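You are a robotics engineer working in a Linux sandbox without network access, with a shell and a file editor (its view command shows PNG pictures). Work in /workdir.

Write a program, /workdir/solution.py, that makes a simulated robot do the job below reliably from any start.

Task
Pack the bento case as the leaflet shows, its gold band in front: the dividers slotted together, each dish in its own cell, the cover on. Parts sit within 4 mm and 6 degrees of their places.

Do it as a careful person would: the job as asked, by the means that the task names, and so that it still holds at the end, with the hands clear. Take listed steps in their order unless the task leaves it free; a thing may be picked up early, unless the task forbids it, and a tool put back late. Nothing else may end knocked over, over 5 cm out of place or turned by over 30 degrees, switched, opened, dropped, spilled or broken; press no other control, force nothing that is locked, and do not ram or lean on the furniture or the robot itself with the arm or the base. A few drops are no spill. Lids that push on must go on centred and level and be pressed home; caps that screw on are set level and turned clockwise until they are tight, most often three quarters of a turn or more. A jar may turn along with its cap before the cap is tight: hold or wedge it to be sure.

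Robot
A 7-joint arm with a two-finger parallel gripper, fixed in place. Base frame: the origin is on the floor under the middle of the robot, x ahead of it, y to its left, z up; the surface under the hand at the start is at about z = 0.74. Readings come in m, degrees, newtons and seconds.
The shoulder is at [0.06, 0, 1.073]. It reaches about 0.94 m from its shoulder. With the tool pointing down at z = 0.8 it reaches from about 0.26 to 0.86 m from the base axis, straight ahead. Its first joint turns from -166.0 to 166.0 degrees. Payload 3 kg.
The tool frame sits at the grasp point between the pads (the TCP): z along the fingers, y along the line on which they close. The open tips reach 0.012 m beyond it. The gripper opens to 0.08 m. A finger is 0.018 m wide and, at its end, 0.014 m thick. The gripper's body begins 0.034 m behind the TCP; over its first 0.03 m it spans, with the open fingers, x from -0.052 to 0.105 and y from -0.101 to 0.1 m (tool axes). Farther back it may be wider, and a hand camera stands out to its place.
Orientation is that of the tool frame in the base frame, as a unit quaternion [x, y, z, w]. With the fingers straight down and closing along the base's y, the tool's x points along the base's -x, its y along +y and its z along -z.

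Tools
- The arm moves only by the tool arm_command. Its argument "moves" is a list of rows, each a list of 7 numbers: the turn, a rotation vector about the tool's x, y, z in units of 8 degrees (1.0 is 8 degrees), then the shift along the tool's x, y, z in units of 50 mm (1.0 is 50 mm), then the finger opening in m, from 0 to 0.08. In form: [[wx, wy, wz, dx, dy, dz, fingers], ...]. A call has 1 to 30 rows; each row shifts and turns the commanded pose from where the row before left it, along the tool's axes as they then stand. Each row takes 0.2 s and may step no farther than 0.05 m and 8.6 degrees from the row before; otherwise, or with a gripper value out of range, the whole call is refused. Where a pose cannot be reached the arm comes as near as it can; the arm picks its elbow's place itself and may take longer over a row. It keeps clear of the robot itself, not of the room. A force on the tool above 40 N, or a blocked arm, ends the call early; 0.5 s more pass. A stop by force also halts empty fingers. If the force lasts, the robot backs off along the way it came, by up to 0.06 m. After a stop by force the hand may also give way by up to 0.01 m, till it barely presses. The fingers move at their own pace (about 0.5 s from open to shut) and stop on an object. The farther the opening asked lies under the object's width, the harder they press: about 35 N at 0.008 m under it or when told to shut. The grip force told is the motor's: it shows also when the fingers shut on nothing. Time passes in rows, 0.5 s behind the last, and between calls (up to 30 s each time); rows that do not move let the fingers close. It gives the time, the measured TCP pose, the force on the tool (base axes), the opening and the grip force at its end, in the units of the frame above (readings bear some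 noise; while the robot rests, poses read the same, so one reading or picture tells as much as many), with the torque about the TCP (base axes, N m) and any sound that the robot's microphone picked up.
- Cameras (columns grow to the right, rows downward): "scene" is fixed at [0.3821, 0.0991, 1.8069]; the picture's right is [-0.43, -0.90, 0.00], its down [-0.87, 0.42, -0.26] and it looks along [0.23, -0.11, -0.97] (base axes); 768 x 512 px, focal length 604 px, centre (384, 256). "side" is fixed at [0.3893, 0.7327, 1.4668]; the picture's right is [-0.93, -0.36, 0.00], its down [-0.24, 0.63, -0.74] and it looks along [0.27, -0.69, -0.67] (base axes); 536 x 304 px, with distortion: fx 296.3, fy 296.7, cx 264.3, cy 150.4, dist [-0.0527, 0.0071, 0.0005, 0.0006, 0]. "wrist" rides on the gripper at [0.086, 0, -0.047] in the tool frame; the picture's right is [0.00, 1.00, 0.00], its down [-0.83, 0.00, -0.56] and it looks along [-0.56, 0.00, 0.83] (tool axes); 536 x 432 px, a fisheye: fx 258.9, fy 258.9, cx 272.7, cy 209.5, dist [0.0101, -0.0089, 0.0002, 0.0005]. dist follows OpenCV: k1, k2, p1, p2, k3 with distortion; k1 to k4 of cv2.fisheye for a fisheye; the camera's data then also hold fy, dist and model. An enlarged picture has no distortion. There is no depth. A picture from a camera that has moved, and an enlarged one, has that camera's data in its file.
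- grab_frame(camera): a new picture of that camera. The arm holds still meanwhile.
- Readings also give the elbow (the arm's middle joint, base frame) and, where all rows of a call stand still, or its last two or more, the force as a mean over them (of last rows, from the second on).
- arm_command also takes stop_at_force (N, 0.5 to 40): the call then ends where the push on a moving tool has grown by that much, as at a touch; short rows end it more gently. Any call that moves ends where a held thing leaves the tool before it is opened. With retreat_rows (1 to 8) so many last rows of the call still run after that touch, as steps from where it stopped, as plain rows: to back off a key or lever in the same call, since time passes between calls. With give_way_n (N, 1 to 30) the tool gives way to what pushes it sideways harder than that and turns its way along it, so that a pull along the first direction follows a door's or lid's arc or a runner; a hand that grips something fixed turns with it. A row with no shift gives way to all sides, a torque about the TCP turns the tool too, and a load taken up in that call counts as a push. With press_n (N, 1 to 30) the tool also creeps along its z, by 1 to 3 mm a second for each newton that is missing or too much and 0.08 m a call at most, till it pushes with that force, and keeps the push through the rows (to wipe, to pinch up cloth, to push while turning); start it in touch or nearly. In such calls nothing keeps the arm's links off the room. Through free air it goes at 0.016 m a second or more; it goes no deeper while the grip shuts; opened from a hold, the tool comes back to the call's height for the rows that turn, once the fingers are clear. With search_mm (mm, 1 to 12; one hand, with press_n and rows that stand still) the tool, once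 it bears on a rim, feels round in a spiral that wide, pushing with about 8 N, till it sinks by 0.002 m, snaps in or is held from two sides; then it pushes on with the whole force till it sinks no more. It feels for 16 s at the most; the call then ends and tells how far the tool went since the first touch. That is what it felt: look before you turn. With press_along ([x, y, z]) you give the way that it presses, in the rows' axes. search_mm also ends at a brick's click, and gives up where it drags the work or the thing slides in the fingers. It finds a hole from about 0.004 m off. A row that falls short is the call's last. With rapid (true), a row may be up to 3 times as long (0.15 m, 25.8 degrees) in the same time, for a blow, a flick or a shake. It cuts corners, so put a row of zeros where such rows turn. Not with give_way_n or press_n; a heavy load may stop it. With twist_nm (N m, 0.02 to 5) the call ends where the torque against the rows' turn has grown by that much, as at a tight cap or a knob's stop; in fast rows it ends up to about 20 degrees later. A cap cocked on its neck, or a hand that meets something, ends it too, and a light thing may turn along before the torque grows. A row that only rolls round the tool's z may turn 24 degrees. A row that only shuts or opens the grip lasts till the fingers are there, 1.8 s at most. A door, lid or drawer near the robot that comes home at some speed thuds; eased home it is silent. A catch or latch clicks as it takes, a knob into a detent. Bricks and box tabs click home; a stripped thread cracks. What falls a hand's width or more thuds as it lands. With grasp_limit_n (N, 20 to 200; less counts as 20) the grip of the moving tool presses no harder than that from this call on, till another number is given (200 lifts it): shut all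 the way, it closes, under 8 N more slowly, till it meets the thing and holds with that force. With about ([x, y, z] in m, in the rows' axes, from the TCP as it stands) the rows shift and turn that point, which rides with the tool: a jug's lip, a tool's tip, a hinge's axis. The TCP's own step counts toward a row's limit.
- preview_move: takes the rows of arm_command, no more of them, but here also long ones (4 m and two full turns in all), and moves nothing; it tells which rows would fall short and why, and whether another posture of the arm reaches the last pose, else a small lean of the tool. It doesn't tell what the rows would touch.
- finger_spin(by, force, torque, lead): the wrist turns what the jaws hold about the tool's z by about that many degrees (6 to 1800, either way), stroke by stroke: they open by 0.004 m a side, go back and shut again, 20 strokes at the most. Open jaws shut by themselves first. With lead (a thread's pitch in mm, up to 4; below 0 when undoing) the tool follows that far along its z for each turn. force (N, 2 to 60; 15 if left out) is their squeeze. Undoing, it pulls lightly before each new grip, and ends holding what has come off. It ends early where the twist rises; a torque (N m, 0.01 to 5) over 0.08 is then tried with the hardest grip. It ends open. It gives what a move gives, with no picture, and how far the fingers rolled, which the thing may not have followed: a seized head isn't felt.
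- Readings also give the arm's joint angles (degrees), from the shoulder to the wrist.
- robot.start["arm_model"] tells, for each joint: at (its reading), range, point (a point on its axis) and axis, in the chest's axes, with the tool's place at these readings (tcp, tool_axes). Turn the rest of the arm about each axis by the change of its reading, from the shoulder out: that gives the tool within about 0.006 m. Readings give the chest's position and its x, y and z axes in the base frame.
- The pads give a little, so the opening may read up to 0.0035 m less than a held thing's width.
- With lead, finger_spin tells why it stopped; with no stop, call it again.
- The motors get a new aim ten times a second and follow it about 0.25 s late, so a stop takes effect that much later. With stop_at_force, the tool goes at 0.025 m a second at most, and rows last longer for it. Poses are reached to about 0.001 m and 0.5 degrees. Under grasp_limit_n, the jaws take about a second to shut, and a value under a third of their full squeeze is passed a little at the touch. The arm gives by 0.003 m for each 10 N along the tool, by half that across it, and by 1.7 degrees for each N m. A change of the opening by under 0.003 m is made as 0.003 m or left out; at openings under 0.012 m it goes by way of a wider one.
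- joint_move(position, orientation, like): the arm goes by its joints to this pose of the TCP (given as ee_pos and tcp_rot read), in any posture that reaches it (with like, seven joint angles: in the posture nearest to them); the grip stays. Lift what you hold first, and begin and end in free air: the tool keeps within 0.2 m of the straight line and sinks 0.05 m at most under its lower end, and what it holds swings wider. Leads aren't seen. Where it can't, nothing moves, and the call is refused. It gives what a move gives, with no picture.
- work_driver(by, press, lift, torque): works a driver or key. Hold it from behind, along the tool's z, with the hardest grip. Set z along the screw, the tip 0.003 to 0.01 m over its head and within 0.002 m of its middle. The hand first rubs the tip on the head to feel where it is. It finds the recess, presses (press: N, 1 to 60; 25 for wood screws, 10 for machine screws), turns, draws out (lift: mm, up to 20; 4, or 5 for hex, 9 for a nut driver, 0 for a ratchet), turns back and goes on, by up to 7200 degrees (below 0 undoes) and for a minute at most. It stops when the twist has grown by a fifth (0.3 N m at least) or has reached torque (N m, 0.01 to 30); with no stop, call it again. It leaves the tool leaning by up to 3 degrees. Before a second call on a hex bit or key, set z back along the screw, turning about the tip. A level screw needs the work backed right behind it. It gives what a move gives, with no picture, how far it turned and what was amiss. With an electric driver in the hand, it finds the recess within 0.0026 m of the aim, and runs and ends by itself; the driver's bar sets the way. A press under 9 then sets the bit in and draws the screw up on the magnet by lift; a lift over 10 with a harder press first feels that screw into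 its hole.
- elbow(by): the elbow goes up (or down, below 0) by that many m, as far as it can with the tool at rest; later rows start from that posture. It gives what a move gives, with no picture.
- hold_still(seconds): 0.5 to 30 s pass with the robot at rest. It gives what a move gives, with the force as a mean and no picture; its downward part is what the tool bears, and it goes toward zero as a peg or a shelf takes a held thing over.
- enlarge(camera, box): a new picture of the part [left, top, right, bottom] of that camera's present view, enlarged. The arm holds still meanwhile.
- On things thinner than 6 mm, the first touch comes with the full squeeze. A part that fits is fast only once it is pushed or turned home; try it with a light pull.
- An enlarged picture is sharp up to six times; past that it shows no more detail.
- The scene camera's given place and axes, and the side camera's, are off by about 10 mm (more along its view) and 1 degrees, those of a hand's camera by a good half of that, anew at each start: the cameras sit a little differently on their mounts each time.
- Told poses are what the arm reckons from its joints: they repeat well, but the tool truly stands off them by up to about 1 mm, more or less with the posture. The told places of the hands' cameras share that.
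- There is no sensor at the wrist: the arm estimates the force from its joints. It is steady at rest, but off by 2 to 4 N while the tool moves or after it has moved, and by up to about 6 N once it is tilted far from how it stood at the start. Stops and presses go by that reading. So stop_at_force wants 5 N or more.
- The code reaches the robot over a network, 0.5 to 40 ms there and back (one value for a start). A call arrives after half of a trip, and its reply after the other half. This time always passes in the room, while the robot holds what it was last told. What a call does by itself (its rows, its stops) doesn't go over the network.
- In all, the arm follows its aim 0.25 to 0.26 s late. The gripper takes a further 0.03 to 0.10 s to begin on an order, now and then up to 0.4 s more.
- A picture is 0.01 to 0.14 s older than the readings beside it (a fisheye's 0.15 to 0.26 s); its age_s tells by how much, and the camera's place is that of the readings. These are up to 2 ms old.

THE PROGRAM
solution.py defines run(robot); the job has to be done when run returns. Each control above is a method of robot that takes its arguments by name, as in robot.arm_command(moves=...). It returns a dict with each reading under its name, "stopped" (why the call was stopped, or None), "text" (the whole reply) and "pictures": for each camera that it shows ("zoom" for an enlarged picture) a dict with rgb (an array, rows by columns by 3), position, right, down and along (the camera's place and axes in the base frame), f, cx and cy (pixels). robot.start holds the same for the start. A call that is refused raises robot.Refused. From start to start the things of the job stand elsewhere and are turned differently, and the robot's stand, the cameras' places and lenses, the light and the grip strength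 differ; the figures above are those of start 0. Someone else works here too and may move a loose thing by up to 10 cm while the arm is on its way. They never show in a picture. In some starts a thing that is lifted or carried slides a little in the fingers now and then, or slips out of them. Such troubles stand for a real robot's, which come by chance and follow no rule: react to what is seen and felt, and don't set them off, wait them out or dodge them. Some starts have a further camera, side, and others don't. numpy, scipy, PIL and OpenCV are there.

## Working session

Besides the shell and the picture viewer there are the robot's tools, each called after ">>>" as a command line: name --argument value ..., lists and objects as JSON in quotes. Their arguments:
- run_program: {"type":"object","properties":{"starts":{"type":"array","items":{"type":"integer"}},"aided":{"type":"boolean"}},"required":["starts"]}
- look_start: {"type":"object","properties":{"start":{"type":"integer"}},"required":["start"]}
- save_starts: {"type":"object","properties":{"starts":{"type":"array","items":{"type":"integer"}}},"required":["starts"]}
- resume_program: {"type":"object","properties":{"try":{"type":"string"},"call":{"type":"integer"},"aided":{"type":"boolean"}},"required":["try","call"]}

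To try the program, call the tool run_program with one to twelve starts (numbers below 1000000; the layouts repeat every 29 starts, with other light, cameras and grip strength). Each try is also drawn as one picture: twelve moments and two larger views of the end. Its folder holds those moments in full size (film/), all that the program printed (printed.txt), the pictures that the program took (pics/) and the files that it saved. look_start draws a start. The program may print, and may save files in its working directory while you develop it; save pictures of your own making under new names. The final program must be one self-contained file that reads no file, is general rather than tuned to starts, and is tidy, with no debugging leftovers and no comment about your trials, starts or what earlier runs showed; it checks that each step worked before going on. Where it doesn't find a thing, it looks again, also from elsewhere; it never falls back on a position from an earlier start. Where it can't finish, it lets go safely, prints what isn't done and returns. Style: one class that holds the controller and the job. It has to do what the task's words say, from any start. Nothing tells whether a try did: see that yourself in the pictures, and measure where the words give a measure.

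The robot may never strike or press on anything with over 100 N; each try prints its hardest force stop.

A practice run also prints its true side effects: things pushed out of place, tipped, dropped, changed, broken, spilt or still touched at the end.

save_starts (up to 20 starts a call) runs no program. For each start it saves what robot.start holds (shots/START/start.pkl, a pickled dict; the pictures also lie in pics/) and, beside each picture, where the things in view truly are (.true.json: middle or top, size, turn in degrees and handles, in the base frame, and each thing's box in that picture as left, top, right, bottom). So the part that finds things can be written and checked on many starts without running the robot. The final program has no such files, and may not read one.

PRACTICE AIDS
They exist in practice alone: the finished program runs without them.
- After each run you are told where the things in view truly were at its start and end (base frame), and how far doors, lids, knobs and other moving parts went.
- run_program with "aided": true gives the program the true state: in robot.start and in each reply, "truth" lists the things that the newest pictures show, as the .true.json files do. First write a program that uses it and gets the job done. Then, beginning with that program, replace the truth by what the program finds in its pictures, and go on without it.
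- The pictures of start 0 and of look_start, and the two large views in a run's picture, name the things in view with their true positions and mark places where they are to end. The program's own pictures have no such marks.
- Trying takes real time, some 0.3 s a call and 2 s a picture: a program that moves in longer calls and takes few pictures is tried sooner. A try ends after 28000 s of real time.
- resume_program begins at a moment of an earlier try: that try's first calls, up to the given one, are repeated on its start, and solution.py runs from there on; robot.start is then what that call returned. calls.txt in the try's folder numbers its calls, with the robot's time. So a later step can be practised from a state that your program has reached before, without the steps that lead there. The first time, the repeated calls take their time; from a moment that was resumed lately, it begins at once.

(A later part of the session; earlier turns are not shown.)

```bash
cd /workdir/runs; cut -c1-150 014_start11/log.txt; tail -n +14 014_start23/log.txt | cut -c1-150; grep -h "proud" 014_start0/log.txt 014_start3/log.txt
```

```text
[0] rough case 0.976 [0.506, 0.5067, 0.772]
[6] case 0.8016 [1.02, 1.0, 0.98]
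[26] calibrated 0.8828 [6.4, 2.41, -6.5, -0.17, 0.46, 0.13] [0.5081, 0.4936, 0.7716] -45.66
[36] divider [0.2405, 0.7624, 0.7726] -10.0 -0.0
[48] sight case 0.7521 [-0.5967, 0.3286, -0.4596, 0.8121]
[51] held [-0.15, 0.66, 1.03]
[51] sight case 0.8539 [0.03, -0.12, -1.31, -1.38]
[60] proud -0.1923
[73] divider [0.2225, 0.7826, 0.7726] -15.0 -1.0
[84] sight case 0.8958 [0.06, 0.12, -0.51, 1.85]
[88] held [-0.11, 1.01, 1.2]
[88] sight case 0.7479 [-0.03, -0.11, -1.48, -0.24]
   ~ 96.5 [0.498, 0.4649, 0.7904] [0.8, 1.1, 3.9] 0.0032 28.9 ['stopped in row 5: the force on the tool changed by as much as was aske']
[96] proud 13.94
   ~ 101.7 [0.4935, 0.4569, 0.7936] [2.2, -1.3, 3.5] 0.0032 29.0 ['stopped in row 9: the force on the tool changed by as much as was aske']
[102] level -6.73
[104] held [-1.12, 1.33, 16.91]
[104] sight case 0.732 [-1.14, -0.14, -1.29, -3.78]
   ~ 112.6 [0.4957, 0.4676, 0.7904] [1.5, 1.1, 3.3] 0.0032 28.8 ['stopped in row 3: the force on the tool changed by as much as was aske']
[113] proud 20.73
   ~ 117.7 [0.4917, 0.4608, 0.7903] [-0.1, 1.0, 3.8] 0.0032 28.7 ['stopped in row 9: the force on the tool changed by as much as was aske']
[118] level -3.42
[120] held [-0.34, 0.91, 9.32]
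[120] sight case 0.7158 [-2.44, 0.53, -1.44, -18.04]
   ~ 128.6 [0.4959, 0.4695, 0.7898] [-3.0, -0.1, 3.5] 0.0032 28.9 ['stopped in row 4: the force on the tool changed by as much as was aske']
[129] proud 23.62
   ~ 133.4 [0.4904, 0.4625, 0.7923] [2.5, -2.2, 2.8] 0.0032 28.7 ['stopped in row 8: the force on the tool changed by as much as was aske']
[133] level 2.02
[136] held [0.25, -0.52, -5.65]
[136] sight case 0.7368 [-2.23, 2.58, -1.45, -27.11]
   ~ 144.2 [0.4939, 0.4735, 0.7898] [0.3, -1.8, 3.6] 0.0032 28.9 ['stopped in row 3: the force on the tool changed by as much as was aske']
[144] proud 21.53
   ~ 149.2 [0.4893, 0.4674, 0.7901] [0.2, -0.5, 3.7] 0.0032 28.6 ['stopped in row 9: the force on the tool changed by as much as was aske']
[149] level -2.14
[151] held [-0.24, 0.55, 6.72]
[151] sight case 0.7128 [-2.56, 1.17, -1.55, -24.36]
   ~ 160.1 [0.4929, 0.4769, 0.7882] [-0.5, 1.0, 3.4] 0.0032 29.2 ['stopped in row 3: the force on the tool changed by as much as was aske']
[160] proud 22.07
   ~ 164.9 [0.4882, 0.4695, 0.7909] [1.8, 1.8, 1.1] 0.0032 29.1 ['stopped in row 8: the force on the tool changed by as much as was aske']
[165] level 0.7481
FAILED a green divider does not go into its slots

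[111] divider [0.2021, 0.8062, 0.7716] -40.0 -2.0
[122] sight case 0.8991 [-0.47, 0.15, -0.57, -1.32]
[125] held [-1.35, 0.3, -0.65]
[125] sight case 0.9073 [-0.01, -0.45, -1.18, 0.14]
   ~ 134.0 [0.4449, 0.4656, 0.7862] [-0.9, -2.1, 2.8] 0.003 29.2 ['stopped in row 6: the force on the tool changed by as much as was aske']
[134] proud 11.19
   ~ 138.7 [0.4389, 0.4727, 0.7987] [0.7, -1.1, 0.7] 0.003 28.5 ['stopped in row 9: the force on the tool changed by as much as was aske']
[139] level -0.0995
[141] held [-0.16, -0.16, -6.28]
[141] sight case 0.8837 [-0.65, 0.44, -1.38, -2.37]
   ~ 149.9 [0.4453, 0.466, 0.786] [-0.2, -1.0, 4.4] 0.003 29.1 ['stopped in row 6: the force on the tool changed by as much as was aske']
[150] proud 10.92
   ~ 154.4 [0.4387, 0.4723, 0.7986] [-0.1, -1.1, 2.3] 0.003 29.1 ['stopped in row 9: the force on the tool changed by as much as was aske']
[154] level -0.2546
[157] sight case 0.8846 [0.27, 0.01, -1.33, -0.18]
   ~ 165.8 [0.4452, 0.466, 0.7862] [-0.8, -1.6, 4.5] 0.003 28.6 ['stopped in row 6: the force on the tool changed by as much as was aske']
[166] proud 11.48
   ~ 170.3 [0.4379, 0.4725, 0.7984] [-0.9, -0.3, 1.7] 0.003 28.7 ['stopped in row 9: the force on the tool changed by as much as was aske']
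[170] level -0.3193
[172] held [-0.64, 0.83, 13.93]
[172] sight case 0.8682 [-0.03, -0.13, -1.15, 0.12]
   ~ 181.7 [0.4464, 0.4661, 0.7863] [-1.5, -1.1, 3.2] 0.003 28.7 ['stopped in row 6: the force on the tool changed by as much as was aske']
[182] proud 11.9
   ~ 186.6 [0.4391, 0.4733, 0.7984] [-0.7, -1.4, 2.3] 0.003 29.5 ['stopped in row 9: the force on the tool changed by as much as was aske']
[187] level 0.1916
[189] sight case 0.8797 [-0.21, 0.02, -1.27, 0.29]
   ~ 197.9 [0.446, 0.4658, 0.7862] [-1.1, -1.1, 3.1] 0.003 29.0 ['stopped in row 6: the force on the tool changed by as much as was aske']
[198] proud 11.61
   ~ 202.9 [0.439, 0.4739, 0.7985] [-0.7, -0.4, 2.3] 0.003 29.3 ['stopped in row 9: the force on the tool changed by as much as was aske']
[203] level 0.0988
FAILED a pale divider does not go into its slots

[62] proud -0.4737
[98] proud 0.1484
[134] proud 2.57
[172] proud 0.2963
[61] proud 0.2
[98] proud -0.268
[135] proud -0.0008
[172] proud 0.2794
```

```bash
cd /workdir && ls && cat mk.sh && cat src/a_geom.py
```

```text
dev
mk.sh
pics
runs
shots
solution.py
src
start0
tmp
#!/bin/bash
cd /workdir; cat src/a_*.py src/[b-z]_*.py dev/hook.py dev/$1.py > solution.py; python -c "import ast;ast.parse(open('solution.py').read())"
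"""Packs the bento case: four dividers, nine dishes and the cover."""
import math
from types import SimpleNamespace

import cv2
import numpy as np
from scipy.ndimage import map_coordinates, maximum_filter
from scipy.optimize import linear_sum_assignment
from scipy.spatial.transform import Rotation

DEG = math.pi / 180
X, Y, Z = np.eye(3)

# The arm (m).
SHOULDER = np.array([0.06, 0.0, 1.073])
WRIST_BACK, WRIST_ASIDE = 0.207, 0.088   # from the TCP to the wrist's centre
STRETCH = 0.706                          # shoulder to wrist with the elbow still bent
TURN_RANGE = (-105 * DEG, 190 * DEG)     # of the hand against the arm's own bearing
TIP = 0.012                              # the finger tips reach this far beyond the TCP
TABLE = 0.74
CARRY = 0.15                             # the TCP's height over the table on its ways

# The case. Its frame lies in the middle of the walls' top, the gold band on the -y side.
CASE_TOP, CASE_DEPTH = 0.032, 0.024
CASE_OUTER, CASE_INNER = (0.0968, 0.0893), (0.0892, 0.0817)
SLOTS = (0.03033, 0.02783)
BAND = 0.024


# ---------------------------------------------------------------- geometry

def pose(place=(0, 0, 0), yaw=0.0):
    """A level 4x4 pose."""
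    c, s = math.cos(yaw), math.sin(yaw)
    return np.array([[c, -s, 0, place[0]], [s, c, 0, place[1]], [0, 0, 1, place[2]], [0, 0, 0, 1.0]])


def nudge(six):
    """The pose made of a shift and a rotation vector."""
    out = np.eye(4)
    out[:3, :3], out[:3, 3] = cv2.Rodrigues(np.array(six[3:6], float))[0], six[:3]
    return out


def six_of(frame):
    return np.r_[frame[:3, 3], Rotation.from_matrix(frame[:3, :3]).as_rotvec()]


def apply(frame, points):
    return np.asarray(points) @ frame[:3, :3].T + frame[:3, 3]


def inv(frame):
    return np.linalg.inv(frame)


def shifted(frame, by):
    return pose(by) @ frame


def at_height(frame, z):
    return shifted(frame, (z - frame[2, 3]) * Z)


def yaw_of(frame):
    return math.atan2(-frame[0, 1], frame[1, 1])


def wrap(angle, period=2 * math.pi):
    return (angle + period / 2) % period - period / 2


def gap(a, b):
    """The level distance between two poses."""
    return math.hypot(*(a[:2, 3] - b[:2, 3]))


def bearing(place):
    return math.atan2(place[1] - SHOULDER[1], place[0] - SHOULDER[0])


def hand(place, heading, lean=0.0):
    """The tool pointing down, its camera looking along heading, its fingers leaning that way."""
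    return pose(place, heading) @ nudge([0, 0, 0, 0, math.pi - lean, 0])


def wrist_turn(tool):
    """The hand's heading against the arm's bearing, within the last joint's range."""
    middle = sum(TURN_RANGE) / 2
    return middle + wrap(yaw_of(tool) - bearing(tool[:3, 3]) - middle)


def reachable(tool, margin=0.0):
    axis = tool[:3, 2]
    arm = tool[:3, 3] - WRIST_BACK * axis - SHOULDER
    along = arm @ axis
    stretch = math.hypot(along, np.linalg.norm(arm - along * axis) - WRIST_ASIDE)
    return stretch < STRETCH - margin and TURN_RANGE[0] < wrist_turn(tool) < TURN_RANGE[1]


def between(start, end, shares):
    """Poses on the straight way from start to end; the wrist turns the way that its range allows."""
    yaws = [bearing(t[:3, 3]) + wrist_turn(t) for t in (start, end)]
    first, last = (pose(yaw=-yaw)[:3, :3] @ t[:3, :3] for yaw, t in zip(yaws, (start, end)))
    tilt = Rotation.from_matrix(first.T @ last).as_rotvec()
    way = []
    for share in shares:
        step = pose(start[:3, 3] + share * (end[:3, 3] - start[:3, 3]), yaws[0] + share * (yaws[1] - yaws[0]))
        step[:3, :3] = step[:3, :3] @ first @ Rotation.from_rotvec(share * tilt).as_matrix()
        way.append(step)
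    return way


def solve(residuals, start, spread, scale):
    """Robust least squares; each unknown is drawn toward zero with the given spread."""
    x, spread = np.array(start, float), np.asarray(spread, float)
    for _ in range(4):
        r = residuals(x)
        slope = np.stack([(residuals(x + 1e-6 * e) - r) / 1e-6 for e in np.eye(len(x))], 1)
        weighted = slope.T / (1 + (r / scale) ** 2)
        x -= np.linalg.solve(weighted @ slope + np.diag(spread ** -2), weighted @ r + x / spread ** 2)
    return x


# ---------------------------------------------------------------- pictures

def camera_of(picture):
    """The camera's pose as the robot tells it."""
    u, _, vt = np.linalg.svd(np.array([picture['right'], picture['down'], picture['along']], float).T)
    frame = pose(picture['position'])
    frame[:3, :3] = u @ vt
    return frame


def view_of(picture, white=(1.0, 1.0, 1.0)):
    """An enlarged (hence undistorted) picture with its colour cast taken out."""
    rgb = cv2.GaussianBlur(picture['rgb'].astype(np.float32), (0, 0), 0.7) / np.float32(white)
    told = camera_of(picture)
    return SimpleNamespace(rgb=rgb, told=told, camera=told, f=picture['f'], blockers=[],
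                           centre=np.array([picture['cx'], picture['cy']]) - 0.5)


def project(view, points):
    local = (points - view.camera[:3, 3]) @ view.camera[:3, :3]
    return view.centre + view.f * local[..., :2] / np.maximum(local[..., 2:], 1e-3)


def sample(image, pixels):
    """The picture's values at these places, NaN outside of it."""
    pixels = np.clip(pixels, -9, 9999).astype(np.float32)
    grid = pixels.reshape(-1, pixels.shape[-2], 2)
    values = cv2.remap(image, grid[..., 0], grid[..., 1], cv2.INTER_LINEAR, borderValue=(np.nan,) * 3)
    return values.reshape(pixels.shape[:-1] + image.shape[2:])


def visible(view, points):
    """Which points lie in the picture and not behind one of its blockers (pose, half sizes)."""
    pixels = project(view, points)
    seen = ((pixels > 3) & (pixels < np.array(view.rgb.shape[1::-1]) - 4)).all(-1)
    for frame, half in view.blockers:
        eye = apply(inv(frame), view.camera[:3, 3])
        ray = apply(inv(frame), points) - eye + 1e-12
        a, b = (-np.array(half) - eye) / ray, (np.array(half) - eye) / ray
        enter, leave = np.minimum(a, b).max(-1), np.maximum(a, b).min(-1)
        seen &= ~((enter < leave) & (enter < 1) & (leave > 0))
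    return seen


def plan_view(view, frame, half, step):
    """The picture laid onto the frame's xy plane, and the point that each of its cells shows."""
    ticks = np.arange(-round(half / step), round(half / step) + 1) * step
    points = apply(frame, np.stack([*np.meshgrid(ticks, ticks), np.zeros((len(ticks),) * 2)], -1))
    shrink = step * view.f / np.linalg.norm(frame[:3, 3] - view.camera[:3, 3])
    rgb = cv2.GaussianBlur(view.rgb, (0, 0), 0.4 * shrink) if shrink > 1.5 else view.rgb
    return sample(rgb, project(view, points)), points


def aim_point(view, z):
    """Where the middle of the picture meets the level z."""
    ray = view.camera[:3, :3] @ np.r_[(np.array(view.rgb.shape[1::-1]) / 2 - view.centre) / view.f, 1]
    return view.camera[:3, 3] + ray * (z - view.camera[2, 3]) / min(ray[2], -0.3)


def line(start, end, normal, count):
    """Edge samples: rows of point, tangent and outward normal."""
    start, end = np.array(start, float), np.array(end, float)
    points = start + np.linspace(0, 1, count)[:, None] * (end - start)
    return np.hstack([points, np.tile(np.r_[(end - start) / np.linalg.norm(end - start), normal], (count, 1))])


def circle(radius, z, sign=1, count=60):
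    angles = np.arange(count) * 2 * math.pi / count
    out = np.stack([np.cos(angles), np.sin(angles), np.zeros(count)], 1)
    return np.hstack([radius * out + z * Z, np.cross(Z, out), sign * out])


def find_edges(view, frame, outline, mix, reach):
    """Finds the outline's edges in the picture, at most reach pixels from where the frame puts them.

    mix weighs the colours into a value that falls outward; with None any change of colour counts.
    """
    edges = outline(apply(inv(frame), view.camera[:3, 3]))
    edges = edges[visible(view, apply(frame, edges[:, :3]))]
    if not len(edges):
        return SimpleNamespace(points=np.zeros((0, 3)), pixels=np.zeros((0, 2)), across=np.zeros((0, 2)), sought=0)
    pixels, ahead, outside = (project(view, apply(frame, edges[:, :3] + 1e-4 * d))
                              for d in (0, edges[:, 3:6], edges[:, 6:9]))
    across = (ahead - pixels)[:, ::-1] * [-1, 1]
    across *= (np.where((across * (outside - pixels)).sum(1) < 0, -1, 1) / np.linalg.norm(across, axis=1))[:, None]
    along = across[:, ::-1] * [-1, 1]
    ticks = np.arange(-reach - 1.5, reach + 1.6, 0.5)
    strip = pixels[:, None] + ticks[:, None] * across[:, None]
    profile = np.mean([sample(view.rgb, strip + k * along[:, None]) for k in (-2, -1, 0, 1, 2)], 0)
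    fall = np.nan_to_num(profile[:, :-4] - profile[:, 4:])
    fall = np.linalg.norm(fall, axis=2) if mix is None else fall @ np.float32(mix)
    best = (fall * np.exp(-0.3 * (ticks[2:-2] / reach) ** 2))[:, 1:-1].argmax(1) + 1
    before, peak, after = (fall[np.arange(len(fall)), best + k] for k in (-1, 0, 1))
    offset = ticks[2:-2][best] + np.clip(0.25 * (after - before) / np.maximum(2 * peak - before - after, 1e-3), -1, 1)
    good = peak > max(3.0, 0.15 * np.percentile(peak, 80))
    return SimpleNamespace(points=edges[good, :3], pixels=(pixels + offset[:, None] * across)[good],
                           across=across[good], sought=len(edges))


def misfit(view, frame, found):
    return ((project(view, apply(frame, found.points)) - found.pixels) * found.across).sum(1)


def fit(views, guess, outline, mix, spread, reaches):
    """Moves a thing's pose until its outline lies on the pictures' edges.

    Gives the pose and the share of the outline that the pictures bear out.
    """
    x = np.zeros(6)
    for reach in reaches:
        found = [find_edges(view, guess @ nudge(x), outline, mix, reach) for view in views]

        def residuals(six):
            return np.concatenate([misfit(v, guess @ nudge(six), f) for v, f in zip(views, found)])

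        x = solve(residuals, x, spread, max(0.5, reach / 5))
    return guess @ nudge(x), np.sum(np.abs(residuals(x)) < 1.0) / max(20, sum(f.sought for f in found))


def chroma(rgb):
    rgb = np.nan_to_num(np.asarray(rgb, np.float32)) + 2
    return rgb / rgb.sum(-1, keepdims=True)


def likeness(rgb, colour, tolerance):
    """1 where the picture has that colour, however bright, falling to 0 beyond the tolerance."""
    return np.clip(1.6 - np.linalg.norm(chroma(rgb) - chroma(colour), axis=-1) / tolerance, 0, 1)


def correlate(image, kernel):
    return cv2.filter2D(np.nan_to_num(image), -1, np.float32(kernel / kernel.sum()), borderType=cv2.BORDER_CONSTANT)


# ---------------------------------------------------------------- the case

RED = (1, -1, 0)


def case_rim(eye):
    """The outer top edges of those red walls that stand out against the table as seen from eye."""
    edges = [np.zeros((0, 9))]
    for axis, (out, along) in enumerate(((X, Y), (Y, X))):
        for side in (out, -out):
            wall, end = side * CASE_OUTER[axis], along * (CASE_INNER[1 - axis] - 0.004)
            if (eye - wall) @ side < 0.003:
                edge = line(wall - end, wall + end, side, 40)
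                edges.append(edge[np.abs(edge[:, 0]) > BAND + 0.004])
    return np.vstack(edges)


def case_outline(eye):
    """The rim and the walls' inner top edges."""
    edges = [case_rim(eye)]
    for axis, (out, along) in enumerate(((X, Y), (Y, X))):
        for side in (out, -out):
            lip, end = side * CASE_INNER[axis], along * (CASE_INNER[1 - axis] - 0.004)
            edge = line(lip - end, lip + end, -side, 34)
            edges.append(edge[np.abs(np.abs(edge[:, :3] @ along) - SLOTS[1 - axis]) > 0.006])
    return np.vstack(edges)


def spot_case(view, table):
    """The best match for the red frame anywhere in the picture, and its score (1 is perfect)."""
    step = 0.003
    rgb, points = plan_view(view, pose(aim_point(view, table + CASE_TOP)), 0.6, step)
    red = np.clip(((rgb[..., 0] - rgb[..., 1:].max(-1)) / (rgb[..., 0] + 15) - 0.2) * 5, 0, 1)
    grid = np.stack([*np.meshgrid(*[np.arange(-55, 56) * step] * 2), np.zeros((111, 111))], -1)
    best = (-1.0, None)
    for yaw in np.arange(0, 180, 3) * DEG:
        beyond = (np.abs(apply(pose(yaw=-yaw), grid)[..., :2]) - CASE_OUTER).max(-1)
        score = correlate(red, np.abs(beyond + 0.004) < 0.004) - correlate(red, np.abs(beyond - 0.012) < 0.004)
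        if score.max() > best[0]:
            best = (score.max(), pose(points.reshape(-1, 3)[score.argmax()], yaw))
    return best[1], best[0]


def facing_band(view, case):
    """The case's pose turned by quarters so that the gold band lies on its -y side."""
    points = np.array([[(x, -y, 0) for x in np.linspace(-0.018, 0.018, 15)] for y in np.arange(0.08, 0.104, 0.0005)])
    turned = [case @ pose(yaw=k * math.pi / 2) for k in range(4)]
    rgbs = [np.nan_to_num(sample(view.rgb, project(view, apply(frame, points)))) for frame in turned]
    return turned[np.argmax([(rgb[..., 1] - rgb[..., 2]).mean(1).max() for rgb in rgbs])]


def calibrate(views, case):
    """Finds together how the camera sits on its mount and where the case stands, and how well that fits."""
    spread = np.r_[[0.012] * 3, [DEG] * 3, 0.1, 0.1, 0.002, 1e-4, 1e-4, 1.0]
    x = np.zeros(12)

    def placed(twelve):
        for view in views:
            view.camera = view.told @ nudge(twelve[:6])
        return case @ nudge(twelve[6:])

    def residuals(twelve):
        frame = placed(twelve)
        return np.concatenate([misfit(view, frame, f) for view, f in zip(views, found)])

    found, guess = [], placed(x)
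    for view in views:
        own = fit([view], guess, case_rim, RED, [0.02, 0.02, 0.015, 1e-3, 1e-3, 0.1], (28, 14, 6, 3))[0]
        found.append(find_edges(view, own, case_rim, RED, 2))
    for scale in (10, 3, 1):
        x = solve(residuals, x, spread, scale)
    for reach in (4, 2.5):
        found = [find_edges(view, placed(x), case_outline, RED, reach) for view in views]
        x = solve(residuals, x, spread, 0.7)
    frame = placed(x)
    support = min(np.sum(np.abs(misfit(v, frame, f)) < 1.3) / max(40, f.sought) for v, f in zip(views, found))
    return nudge(x[:6]), frame, support
```

```bash
cd /workdir && cat src/a_parts.py src/b_robot.py src/c_dividers.py dev/hook.py dev/e7.py dev/dv.py dev/sh.py
```

```text
# ---------------------------------------------------------------- the dividers

# A divider's frame lies in the middle of its top, x along it.
DIVIDER_TOP, DIVIDER_HEIGHT, DIVIDER_HALF = 0.033, 0.024, 0.002
DIVIDER_LENGTH = {'green': 0.185, 'pale': 0.170}
CHAMFER = (0.0015, 0.003)
DIVIDER_COLOUR = {'green': (102, 127, 66), 'pale': (169, 146, 112)}
YELLOWISH = (0, 1, -1)


def divider_outline(kind, reach=(-1.0, 1.0)):
    """The edges of a divider that stand out against what lies behind it, as far as their x lies within reach."""
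    end = DIVIDER_LENGTH[kind] / 2

    def outline(eye):
        edges = []
        for side in (-1, 1):
            if side * eye[1] < DIVIDER_HALF + 0.01 * eye[2]:
                top = line((0.003 - end, side * DIVIDER_HALF, 0), (end - 0.003, side * DIVIDER_HALF, 0), side * Y, 90)
                edges.append(top[np.abs(np.abs(top[:, 0]) - SLOTS[0]) > 0.006])
            slope = (end - side * eye[0]) / eye[2]
            x, z = (end - CHAMFER[0], 0) if slope > 0.5 else (end, -CHAMFER[1])
            z = z if slope > 0 else CHAMFER[1] - DIVIDER_HEIGHT
            edges.append(line((side * x, -0.0007, z), (side * x, 0.0007, z), side * X, 8))
        edges = np.vstack(edges)
        return edges[(edges[:, 0] > reach[0]) & (edges[:, 0] < reach[1])]

    return outline


def fit_divider(view, kind, guess, reach):
    """Fits a divider whose height is known: first its near end, which may have slid, then its sides."""
    end = DIVIDER_LENGTH[kind] / 2
    middle = apply(guess, line((0.004 - end, 0, 0), (0.03 - end, 0, 0), Y, 20)[:, :3])
    glow = view.rgb @ np.float32(YELLOWISH)
    level = np.nan_to_num(np.percentile(sample(glow, project(view, middle)), 70))
    flat = SimpleNamespace(**{**vars(view), 'rgb': np.minimum(glow, 0.6 * level)[..., None]})
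    for _ in range(2):
        guess, support = fit([view], guess, divider_outline(kind, (0.002 - end, reach)), YELLOWISH,
                             [1e-5, 0.003, 1e-5, 1e-5, 1e-5, 0.03], (16, 6, 2))
        guess, tip = fit([flat], guess, divider_outline(kind, (-1, 0.002 - end)), (1,), [0.02] + [1e-5] * 5, (60, 10, 3))
    return guess if support > 0.5 and tip > 0.2 else None


def spot_dividers(view, table, kind, half=0.3):
    """Upright dividers of that kind in the picture as (score, pose), the best first."""
    step, end = 0.0015, DIVIDER_LENGTH[kind] / 2
    rgb, points = plan_view(view, pose(aim_point(view, table + DIVIDER_TOP)), half, step)
    light = np.nan_to_num(rgb[..., 1] - rgb[..., 2]) / np.percentile(view.rgb[..., 1], 80)
    glow = np.float32(likeness(rgb, DIVIDER_COLOUR[kind], 0.06) * light)
    ridge = np.clip(2 * glow / np.maximum(cv2.dilate(glow, np.ones((11, 11))), 0.12) - 0.8, 0, 1)
    grid = np.stack([*np.meshgrid(*[np.arange(-70, 71) * step] * 2), np.zeros((141, 141))], -1)
    yaws, scores = np.arange(0, 180, 2) * DEG, []
    for yaw in yaws:
        along, across = np.abs(apply(pose(yaw=-yaw), grid)[..., :2]).transpose(2, 0, 1)
        middle, flanks = ((along < end) * np.exp(-((across - d) / 0.0015) ** 2) for d in (0, 0.011))
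        kernel = middle / middle.sum() - flanks / flanks.sum()
        scores.append(cv2.filter2D(np.float32(ridge), -1, np.float32(kernel), borderType=cv2.BORDER_CONSTANT))
    score, turn, found = np.max(scores, 0), np.argmax(scores, 0), []
    while score.max() > 0.4:
        cell = np.unravel_index(score.argmax(), score.shape)
        found.append((score[cell], pose(points[cell], yaws[turn[cell]])))
        score[(np.abs(apply(inv(found[-1][1]), points)[..., :2]) < (2 * end, 0.015)).all(-1)] = 0
    return found


class BentoPacker:
    """The controller and the job."""

    def __init__(self, robot):
        self.robot = robot
        self.reading = self.at_rest = robot.start
        self.aim = self.tool()
        self.opening = 0.08
        self.lens = robot.start['pictures']['wrist']
        self.on_tool = inv(self.aim) @ camera_of(self.lens)
        self.mount = np.eye(4)
        self.white = np.ones(3)
        self.table = TABLE
        self.case = None

    # ------------------------------------------------------------ moving

    def tool(self):
        frame = pose(self.reading['ee_pos'])
        frame[:3, :3] = Rotation.from_quat(self.reading['tcp_rot']).as_matrix()
        return frame

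    def command(self, rows, **options):
        self.reading = self.robot.arm_command(moves=[[*map(float, row), self.opening] for row in rows], **options)
        return not self.reading['stopped']

    def move(self, *targets, pace=0.04, **options):
        """Goes through the poses by straight ways, at most pace a row. False if it was stopped or fell short."""
        way = [self.aim]
        for target in targets:
            probe = between(way[-1], target, (0.0, 0.01))
            rate = six_of(inv(probe[0]) @ probe[1]) * 100
            count = max(np.linalg.norm(rate[:3]) / pace, np.linalg.norm(rate[3:]) / (8 * DEG), 1e-6)
            steps = np.ones(math.ceil(count)) if count <= 1 else np.r_[0.5, np.ones(math.ceil(count) - 1), 0.5]
            way += between(way[-1], target, np.cumsum(steps) / steps.sum())
        steps = [six_of(inv(a) @ b) for a, b in zip(way, way[1:])]
        rows = [np.r_[step[3:] / (8 * DEG), step[:3] / 0.05] for step in steps]
        through = all(self.command(rows[k:k + 30], **options) for k in range(0, len(rows), 30))
        off = six_of(inv(way[-1]) @ self.tool())
        through = through and np.linalg.norm(off[:3]) < 0.004 and np.linalg.norm(off[3:]) < 2 * DEG
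        self.aim = way[-1] if through else self.tool()
        return through

    def settle(self):
        """Lets the arm come to rest, so that a picture and the readings agree."""
        if self.reading is not self.at_rest:
            self.at_rest = self.reading = self.robot.hold_still(seconds=1.0)

    def set_fingers(self, opening, **options):
        self.opening = float(opening)
        self.command([np.zeros(6)] * 2, **options)
        return self.reading['grip_width']

    def unfold(self, target):
        """Goes to the pose by the joints, into the posture with the elbow straight up."""
        swing = bearing(target[:3, 3]) / DEG
        like = [swing, 5.0, 0.0, 125.0, 0.0, 50.0, -wrist_turn(target) / DEG]
        try:
            self.reading = self.robot.joint_move(position=target[:3, 3].tolist(), like=like,
                                                 orientation=Rotation.from_matrix(target[:3, :3]).as_quat().tolist())
            self.aim = target
        except self.robot.Refused:
            self.move(target)

    def travel(self, target, clear=CARRY, **options):
        """Goes up to the height clear over the table, across, and down to the pose."""
        z = self.table + clear
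        way = [at_height(t, z) for t in (self.aim, target) if t[2, 3] < z - 0.002]
        return self.move(*way, target, **options)

    # ------------------------------------------------------------ looking

    def snap(self, field=35 * DEG):
        """An enlarged picture from the wrist, field to each side; the hand's own parts are marked as blockers."""
        self.settle()
        middle = np.array([self.lens['cx'], self.lens['cy']])
        half = min(self.lens['f'] * field, *middle, *(self.lens['rgb'].shape[1::-1] - middle))
        box = np.r_[middle - half, middle + half]
        view = view_of(self.robot.enlarge(camera='wrist', box=[int(v) for v in box])['pictures']['zoom'], self.white)
        view.camera = view.told @ self.mount
        view.tool = view.told @ inv(self.on_tool)
        half = self.reading['grip_width'] / 2
        view.blockers = [(view.tool @ pose((0, 0, -0.06)), (0.028, 0.11, 0.026))]
        for side in (-1, 1):
            view.blockers += [(view.tool @ pose((0, side * (half + 0.007), 0)), (0.012, 0.010, 0.015)),
                              (view.tool @ pose((0, side * (half + 0.02), -0.022)), (0.012, 0.014, 0.014))]
        return view

    def viewpoint(self, place, distance, pitch, heading=None):
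        """The tool's pose from which the camera looks at the place, as steeply as pitch if the arm reaches."""
        heading = bearing(place) if heading is None else heading
        slant = math.acos(self.on_tool[2, 2])
        for tilt in np.arange(pitch, 60 * DEG, 2 * DEG):
            tool = hand((0, 0, 0), heading, tilt - slant)
            tool = shifted(tool, place - apply(tool @ self.on_tool @ self.mount, distance * Z))
            if reachable(tool, 0.01):
                break
        return tool

    def look(self, place, distance, pitch, heading=None, field=35 * DEG):
        self.travel(self.viewpoint(place, distance, pitch, heading))
        return self.snap(field)

    def search(self, hint):
        """Wide pictures, one by one: of the hint, then of the table round the case."""
        ahead, far = bearing(self.case[:3, 3]), gap(self.case, pose(SHOULDER))
        yield self.look(hint, 0.36, 22 * DEG)
        for swing, more in ((30, 0.05), (-30, 0.05), (0, -0.1), (50, -0.05), (-50, -0.05)):
            place = apply(pose(SHOULDER * X, ahead + swing * DEG), (far + more, 0, self.case[2, 3]))
            yield self.look(place, 0.38, 25 * DEG)

    def beside_case(self, left):
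        """A place so far to the robot's left of the case."""
        return apply(pose(self.case[:3, 3], bearing(self.case[:3, 3])), (0.02, left, 0))

    # ------------------------------------------------------------ the case

    def rough_case(self):
        """Searches the scene camera's and the wrist's pictures for the case, from several places if need be."""
        for swing in (None, 0, 45, -40, 20):
            if swing is not None:
                self.unfold(hand(apply(pose(SHOULDER * X, swing * DEG), (0.42, 0, self.table + 0.32)), swing * DEG))
            rows, columns = self.robot.start['pictures']['scene']['rgb'].shape[:2]
            scene = view_of(self.robot.enlarge(camera='scene', box=[0, 0, columns, rows])['pictures']['zoom'])
            case, score = max((spot_case(view, self.table) for view in (scene, self.snap())), key=lambda s: s[1])
            self.note('rough case', score, case[:3, 3])
            if score > 0.45:
                return case
        return None

    def survey_case(self):
        """Finds the case and calibrates the wrist camera on it."""
        rough = self.rough_case()
        place = rough[:3, 3]
        self.unfold(self.viewpoint(place, 0.32, 25 * DEG))
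        view = self.snap()
        bright = view.rgb[:150].reshape(-1, 3)
        tint = np.median(bright[bright.max(1) < 250], 0)
        self.white = tint / tint.mean()
        view = self.snap()
        case, score = spot_case(view, self.table)
        case = facing_band(view, case)
        self.note('case', score, self.white)
        views, ahead = [view], bearing(case[:3, 3])
        for turn, pitch, distance in ((0, 44, 0.25), (-70, 14, 0.22), (0, 4, 0.22), (60, 30, 0.24), (120, 14, 0.22)):
            views.append(self.look(case[:3, 3], distance, pitch * DEG, ahead + turn * DEG))
        self.mount, self.case, support = calibrate(views, at_height(case, self.table + CASE_TOP))
        self.table = self.case[2, 3] - CASE_TOP
        self.note('calibrated', support, six_of(self.mount) * [1e3, 1e3, 1e3, 57.3, 57.3, 57.3], self.case[:3, 3], yaw_of(self.case) / DEG)

    def sight_case(self, view):
        """The case's pose in this picture, or None if it no longer stands there."""
        case, support = fit([view], self.case, case_outline, RED, [0.004, 0.004, 0.002, 0.002, 0.002, 0.03], (14, 6, 2))
        self.note('sight case', support, (six_of(inv(self.case) @ case) * 1e3)[[0, 1, 2, 5]])
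        if support < 0.5:
            return None
        self.case = pose(np.r_[case[:2, 3], self.case[2, 3]], yaw_of(case))
        return case

    def find_case(self):
        """Finds the case again after it was moved."""
        for view in self.search(self.case[:3, 3]):
            case, score = spot_case(view, self.table)
            if score > 0.45:
                self.case = facing_band(view, case)
                if self.sight_case(self.look(case[:3, 3], 0.24, 20 * DEG)) is not None:
                    return
        raise RuntimeError('the case is not to be seen')

    def over_case(self, place):
        """Carries the tool high over this pose in the case's frame, wherever the case now stands."""
        for _ in range(3):
            self.travel(at_height(self.case @ place, self.table + CARRY))
            if self.sight_case(self.snap(42 * DEG)) is not None:
                return
            self.find_case()
        raise RuntimeError('the case does not stay in sight')

    def note(self, *what):
        print(f"[{self.reading['clock']:.0f}]", *[np.round(np.array(w, float), 4 if np.abs(w).max() < 1 else 2).tolist() if not isinstance(w, str) else w for w in what])
    # ------------------------------------------------------------ the dividers

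    def divider_grip(self, divider):
        """The most central, upright grip on the divider's top that the arm reaches."""
        grips = [(shift / 0.01 + lean / 2.5, divider @ hand((-shift, 0, 0.003 + lean * 1e-4), 0, lean * DEG))
                 for shift in np.arange(0.01, 0.061, 0.005) for lean in range(11)]
        return min(((cost + 99 * (not reachable(grip, 0.003)), grip) for cost, grip in grips), key=lambda g: g[0])[1]

    def take_divider(self, kind):
        """Takes a divider of that kind from the rack; gives its pose in the hand."""
        for view in self.search(self.rack):
            for _, divider in spot_dividers(view, self.table, kind):
                if gap(divider, self.case) < 0.12:
                    continue
                away = bearing(divider[:3, 3])
                divider = pose(divider[:3, 3], away + wrap(yaw_of(divider) - away, math.pi))
                self.opening = 0.013
                self.travel(shifted(self.divider_grip(divider), 0.045 * Z))
                divider = fit_divider(self.snap(42 * DEG), kind, divider, 1.0)
                if divider is None:
                    continue
                self.rack = divider[:3, 3]
                grip = self.divider_grip(divider)
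                self.note('divider', divider[:3, 3], (six_of(inv(divider) @ grip) * 1e3)[0], math.asin(grip[2, 0]) / DEG)
                self.move(shifted(grip, 0.02 * Z))
                if self.move(grip, pace=0.01, stop_at_force=8):
                    self.settle()
                    held = inv(self.tool()) @ divider
                    if 0.0015 < self.set_fingers(0) < 0.006:
                        self.move(shifted(grip, 0.02 * Z), pace=0.01)
                        return held
                self.set_fingers(0.013)
                break
        raise RuntimeError(f'no {kind} divider could be taken')

    def level_divider(self, held, slot):
        """Stands the held divider on the walls beside its slots, which levels it; gives its new pose in the hand."""
        rest = self.case @ slot @ pose((0, 0.01, DIVIDER_HEIGHT))
        self.move(shifted(self.aim, 0.035 * Z), pace=0.01)
        self.move(shifted(rest, 0.022 * Z) @ inv(held), pace=0.01)
        self.move(shifted(rest, -0.008 * Z) @ inv(held), pace=0.004, stop_at_force=9)
        lower = (self.tool() @ held)[2, 3] - rest[2, 3]
        self.note('level', lower * 1e3)
        held = inv(self.tool()) @ shifted(self.tool() @ held, -lower * Z)
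        self.move(shifted(self.aim, 0.006 * Z))
        return held

    def slot_divider(self, kind, held, slot):
        """Lowers the held divider into its slots, swaying it a little until its ends have entered."""
        self.over_case(slot @ inv(held))
        self.move(self.case @ slot @ pose((DIVIDER_HEIGHT + 0.012) * Z) @ inv(held), pace=0.025)
        for _ in range(5):
            view = self.snap(42 * DEG)
            divider = fit_divider(view, kind, view.tool @ held, inv(held)[0, 3] - 0.012)
            if divider is not None:
                view.blockers.append((divider @ pose(-0.012 * Z), (0.096, 0.004, 0.014)))
                self.note('held', (six_of(inv(view.tool @ held) @ divider) * 1e3)[[0, 1, 5]])
                held = inv(view.tool) @ divider
            case = self.sight_case(view)
            if case is None:
                self.over_case(slot @ inv(held))
                self.move(self.case @ slot @ pose((DIVIDER_HEIGHT + 0.012) * Z) @ inv(held), pace=0.025)
                continue
            seat = pose(case[:3, 3] * (1, 1, 0) + self.case[2, 3] * Z, yaw_of(case)) @ slot
            sway = [seat @ pose((0, 0.0013 * min(1, k / 6) * math.sin(k * math.pi / 3), DIVIDER_HEIGHT + 0.003 - k * 0.00022))
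                    for k in range(28)]
            self.move(sway[0] @ inv(held), pace=0.005, stop_at_force=12)
            self.move(*[s @ inv(held) for s in sway], stop_at_force=12)
            self.move(seat @ pose(-0.003 * Z) @ inv(held), pace=0.004, stop_at_force=10)
            proud = (self.tool() @ held)[2, 3] - seat[2, 3]
            self.note('proud', proud * 1e3)
            if proud < 0.003:
                self.set_fingers(0.014)
                self.move(shifted(self.aim, 0.03 * Z), pace=0.015)
                return
            held = self.level_divider(held, slot)
        raise RuntimeError(f'a {kind} divider does not go into its slots')

    def fit_dividers(self):
        self.rack = self.beside_case(0.38)
        for kind, offset in (('green', SLOTS[1]), ('green', -SLOTS[1]), ('pale', -SLOTS[0]), ('pale', SLOTS[0])):
            self.tag = kind
            slot = pose((0, offset, 0)) if kind == 'green' else pose((offset, 0, 0), math.pi / 2)
            wanted = bearing(self.case[:3, 3]) + 45 * DEG
            if math.cos(yaw_of(self.case @ slot) - wanted) < 0:
                slot = slot @ pose(yaw=math.pi)
            self.slot_divider(kind, self.take_divider(kind), slot)



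import pickle, time, builtins
_log = open('log.txt', 'w')
def print(*a):
    builtins.print(*a, file=_log, flush=True)
    if str(a[0]).startswith(('FAILED', 'Not', 'Done')): builtins.print(*a)
class Rec(BentoPacker):
    count = 0
    tag = ''
    def snap(self, field=35 * DEG):
        v = super().snap(field)
        Rec.count += 1
        d = dict(vars(v)); d['rgb'] = cv2.imencode('.png', self._raw['rgb'])[1]; d['white'] = self.white
        d.update(truth=self._truth, case=self.case, table=self.table, clock=self.reading['clock'], width=self.reading['grip_width'])
        pickle.dump(d, open(f'v{Rec.count:03d}_{self.tag}.pkl', 'wb'))
        return v
    def __init__(self, robot):
        me = self
        class Spy:
            Refused = robot.Refused; start = robot.start
            def __getattr__(s, n): return getattr(robot, n)
            def enlarge(s, **k):
                r = robot.enlarge(**k); me._raw = r['pictures']['zoom']; me._truth = r.get('truth'); return r
            def arm_command(s, **k):
                r = robot.arm_command(**k)
                extra = [l for l in r['text'].split('\n') if not l.startswith(('clock', 'ee_pos', 'tcp_rot', 'contact_f', 'mean f', 'moment', 'grip_w', 'finger_f', 'joint', 'elbow', 'chest'))]
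                if extra or me.verbose: print('   ~', r['clock'], r['ee_pos'], r['contact_force'], r['grip_width'], r['finger_force'], [e[:70] for e in extra])
                return r
        super().__init__(Spy())
    verbose = False
def run(robot):
    b = Rec(robot)
    b.tag = 'cal'; b.survey_case()
    try: b.fit_dividers()
    except RuntimeError as e: print('FAILED', e)
    b.opening = .08
    b.tag = 'end'; b.look(b.case[:3, 3], .22, 15 * DEG)
    print('.' * 0)
import sys, glob, pickle, importlib.util, os
import numpy as np, cv2
from types import SimpleNamespace
from mont import mont
_src=''.join(open(f).read() for f in sorted(glob.glob('/workdir/src/*.py')))
exec(compile(_src,'src','exec'))
def lv(f):
    d=pickle.load(open(f,'rb')); raw=cv2.imdecode(d['rgb'],1)
    d['raw']=raw; d['rgb']=cv2.GaussianBlur(raw.astype(np.float32),(0,0),0.7)/np.float32(d['white']); d['name']=f
    return SimpleNamespace(**d)
def draw(v,frame,outline,found=None,s=2,im=None,col=(0,255,255)):
    if im is None: im=cv2.resize(v.raw[...,::-1],None,fx=s,fy=s,interpolation=cv2.INTER_CUBIC)
    e=outline(apply(inv(frame),v.camera[:3,3])); P=apply(frame,e[:,:3]); ok=visible(v,P)
    for p in project(v,P[ok]): cv2.circle(im,tuple(int(round(((a+.5)*s-.5)*16)) for a in p),20,col,-1,cv2.LINE_AA,4)
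    if found is not None:
        for p in found.pixels: cv2.circle(im,tuple(int(round(((a+.5)*s-.5)*16)) for a in p),20,(255,0,0),-1,cv2.LINE_AA,4)
    return im
def R(x,n=2): return np.round(np.array(x,float),n).tolist()
MM=np.array([1e3,1e3,1e3,57.3,57.3,57.3])
import sys
from dv import *
d,cols,size=sys.argv[1],int(sys.argv[2]),int(sys.argv[3]); ims=[]
for tag in sys.argv[4:]:
    dd=d
    if ':' in tag: dd,tag=tag.split(':')
    for f in sorted(glob.glob(f'/workdir/runs/{dd}/v*_{tag}.pkl') or glob.glob(f'/workdir/runs/{dd}/v{tag}_*.pkl')):
        im=lv(f).raw[...,::-1].copy(); cv2.putText(im,f.split('/')[-1][1:-4],(3,16),0,.6,(255,0,255),2); ims.append(im)
mont(ims,'/workdir/tmp/a.png',cols,size)
```

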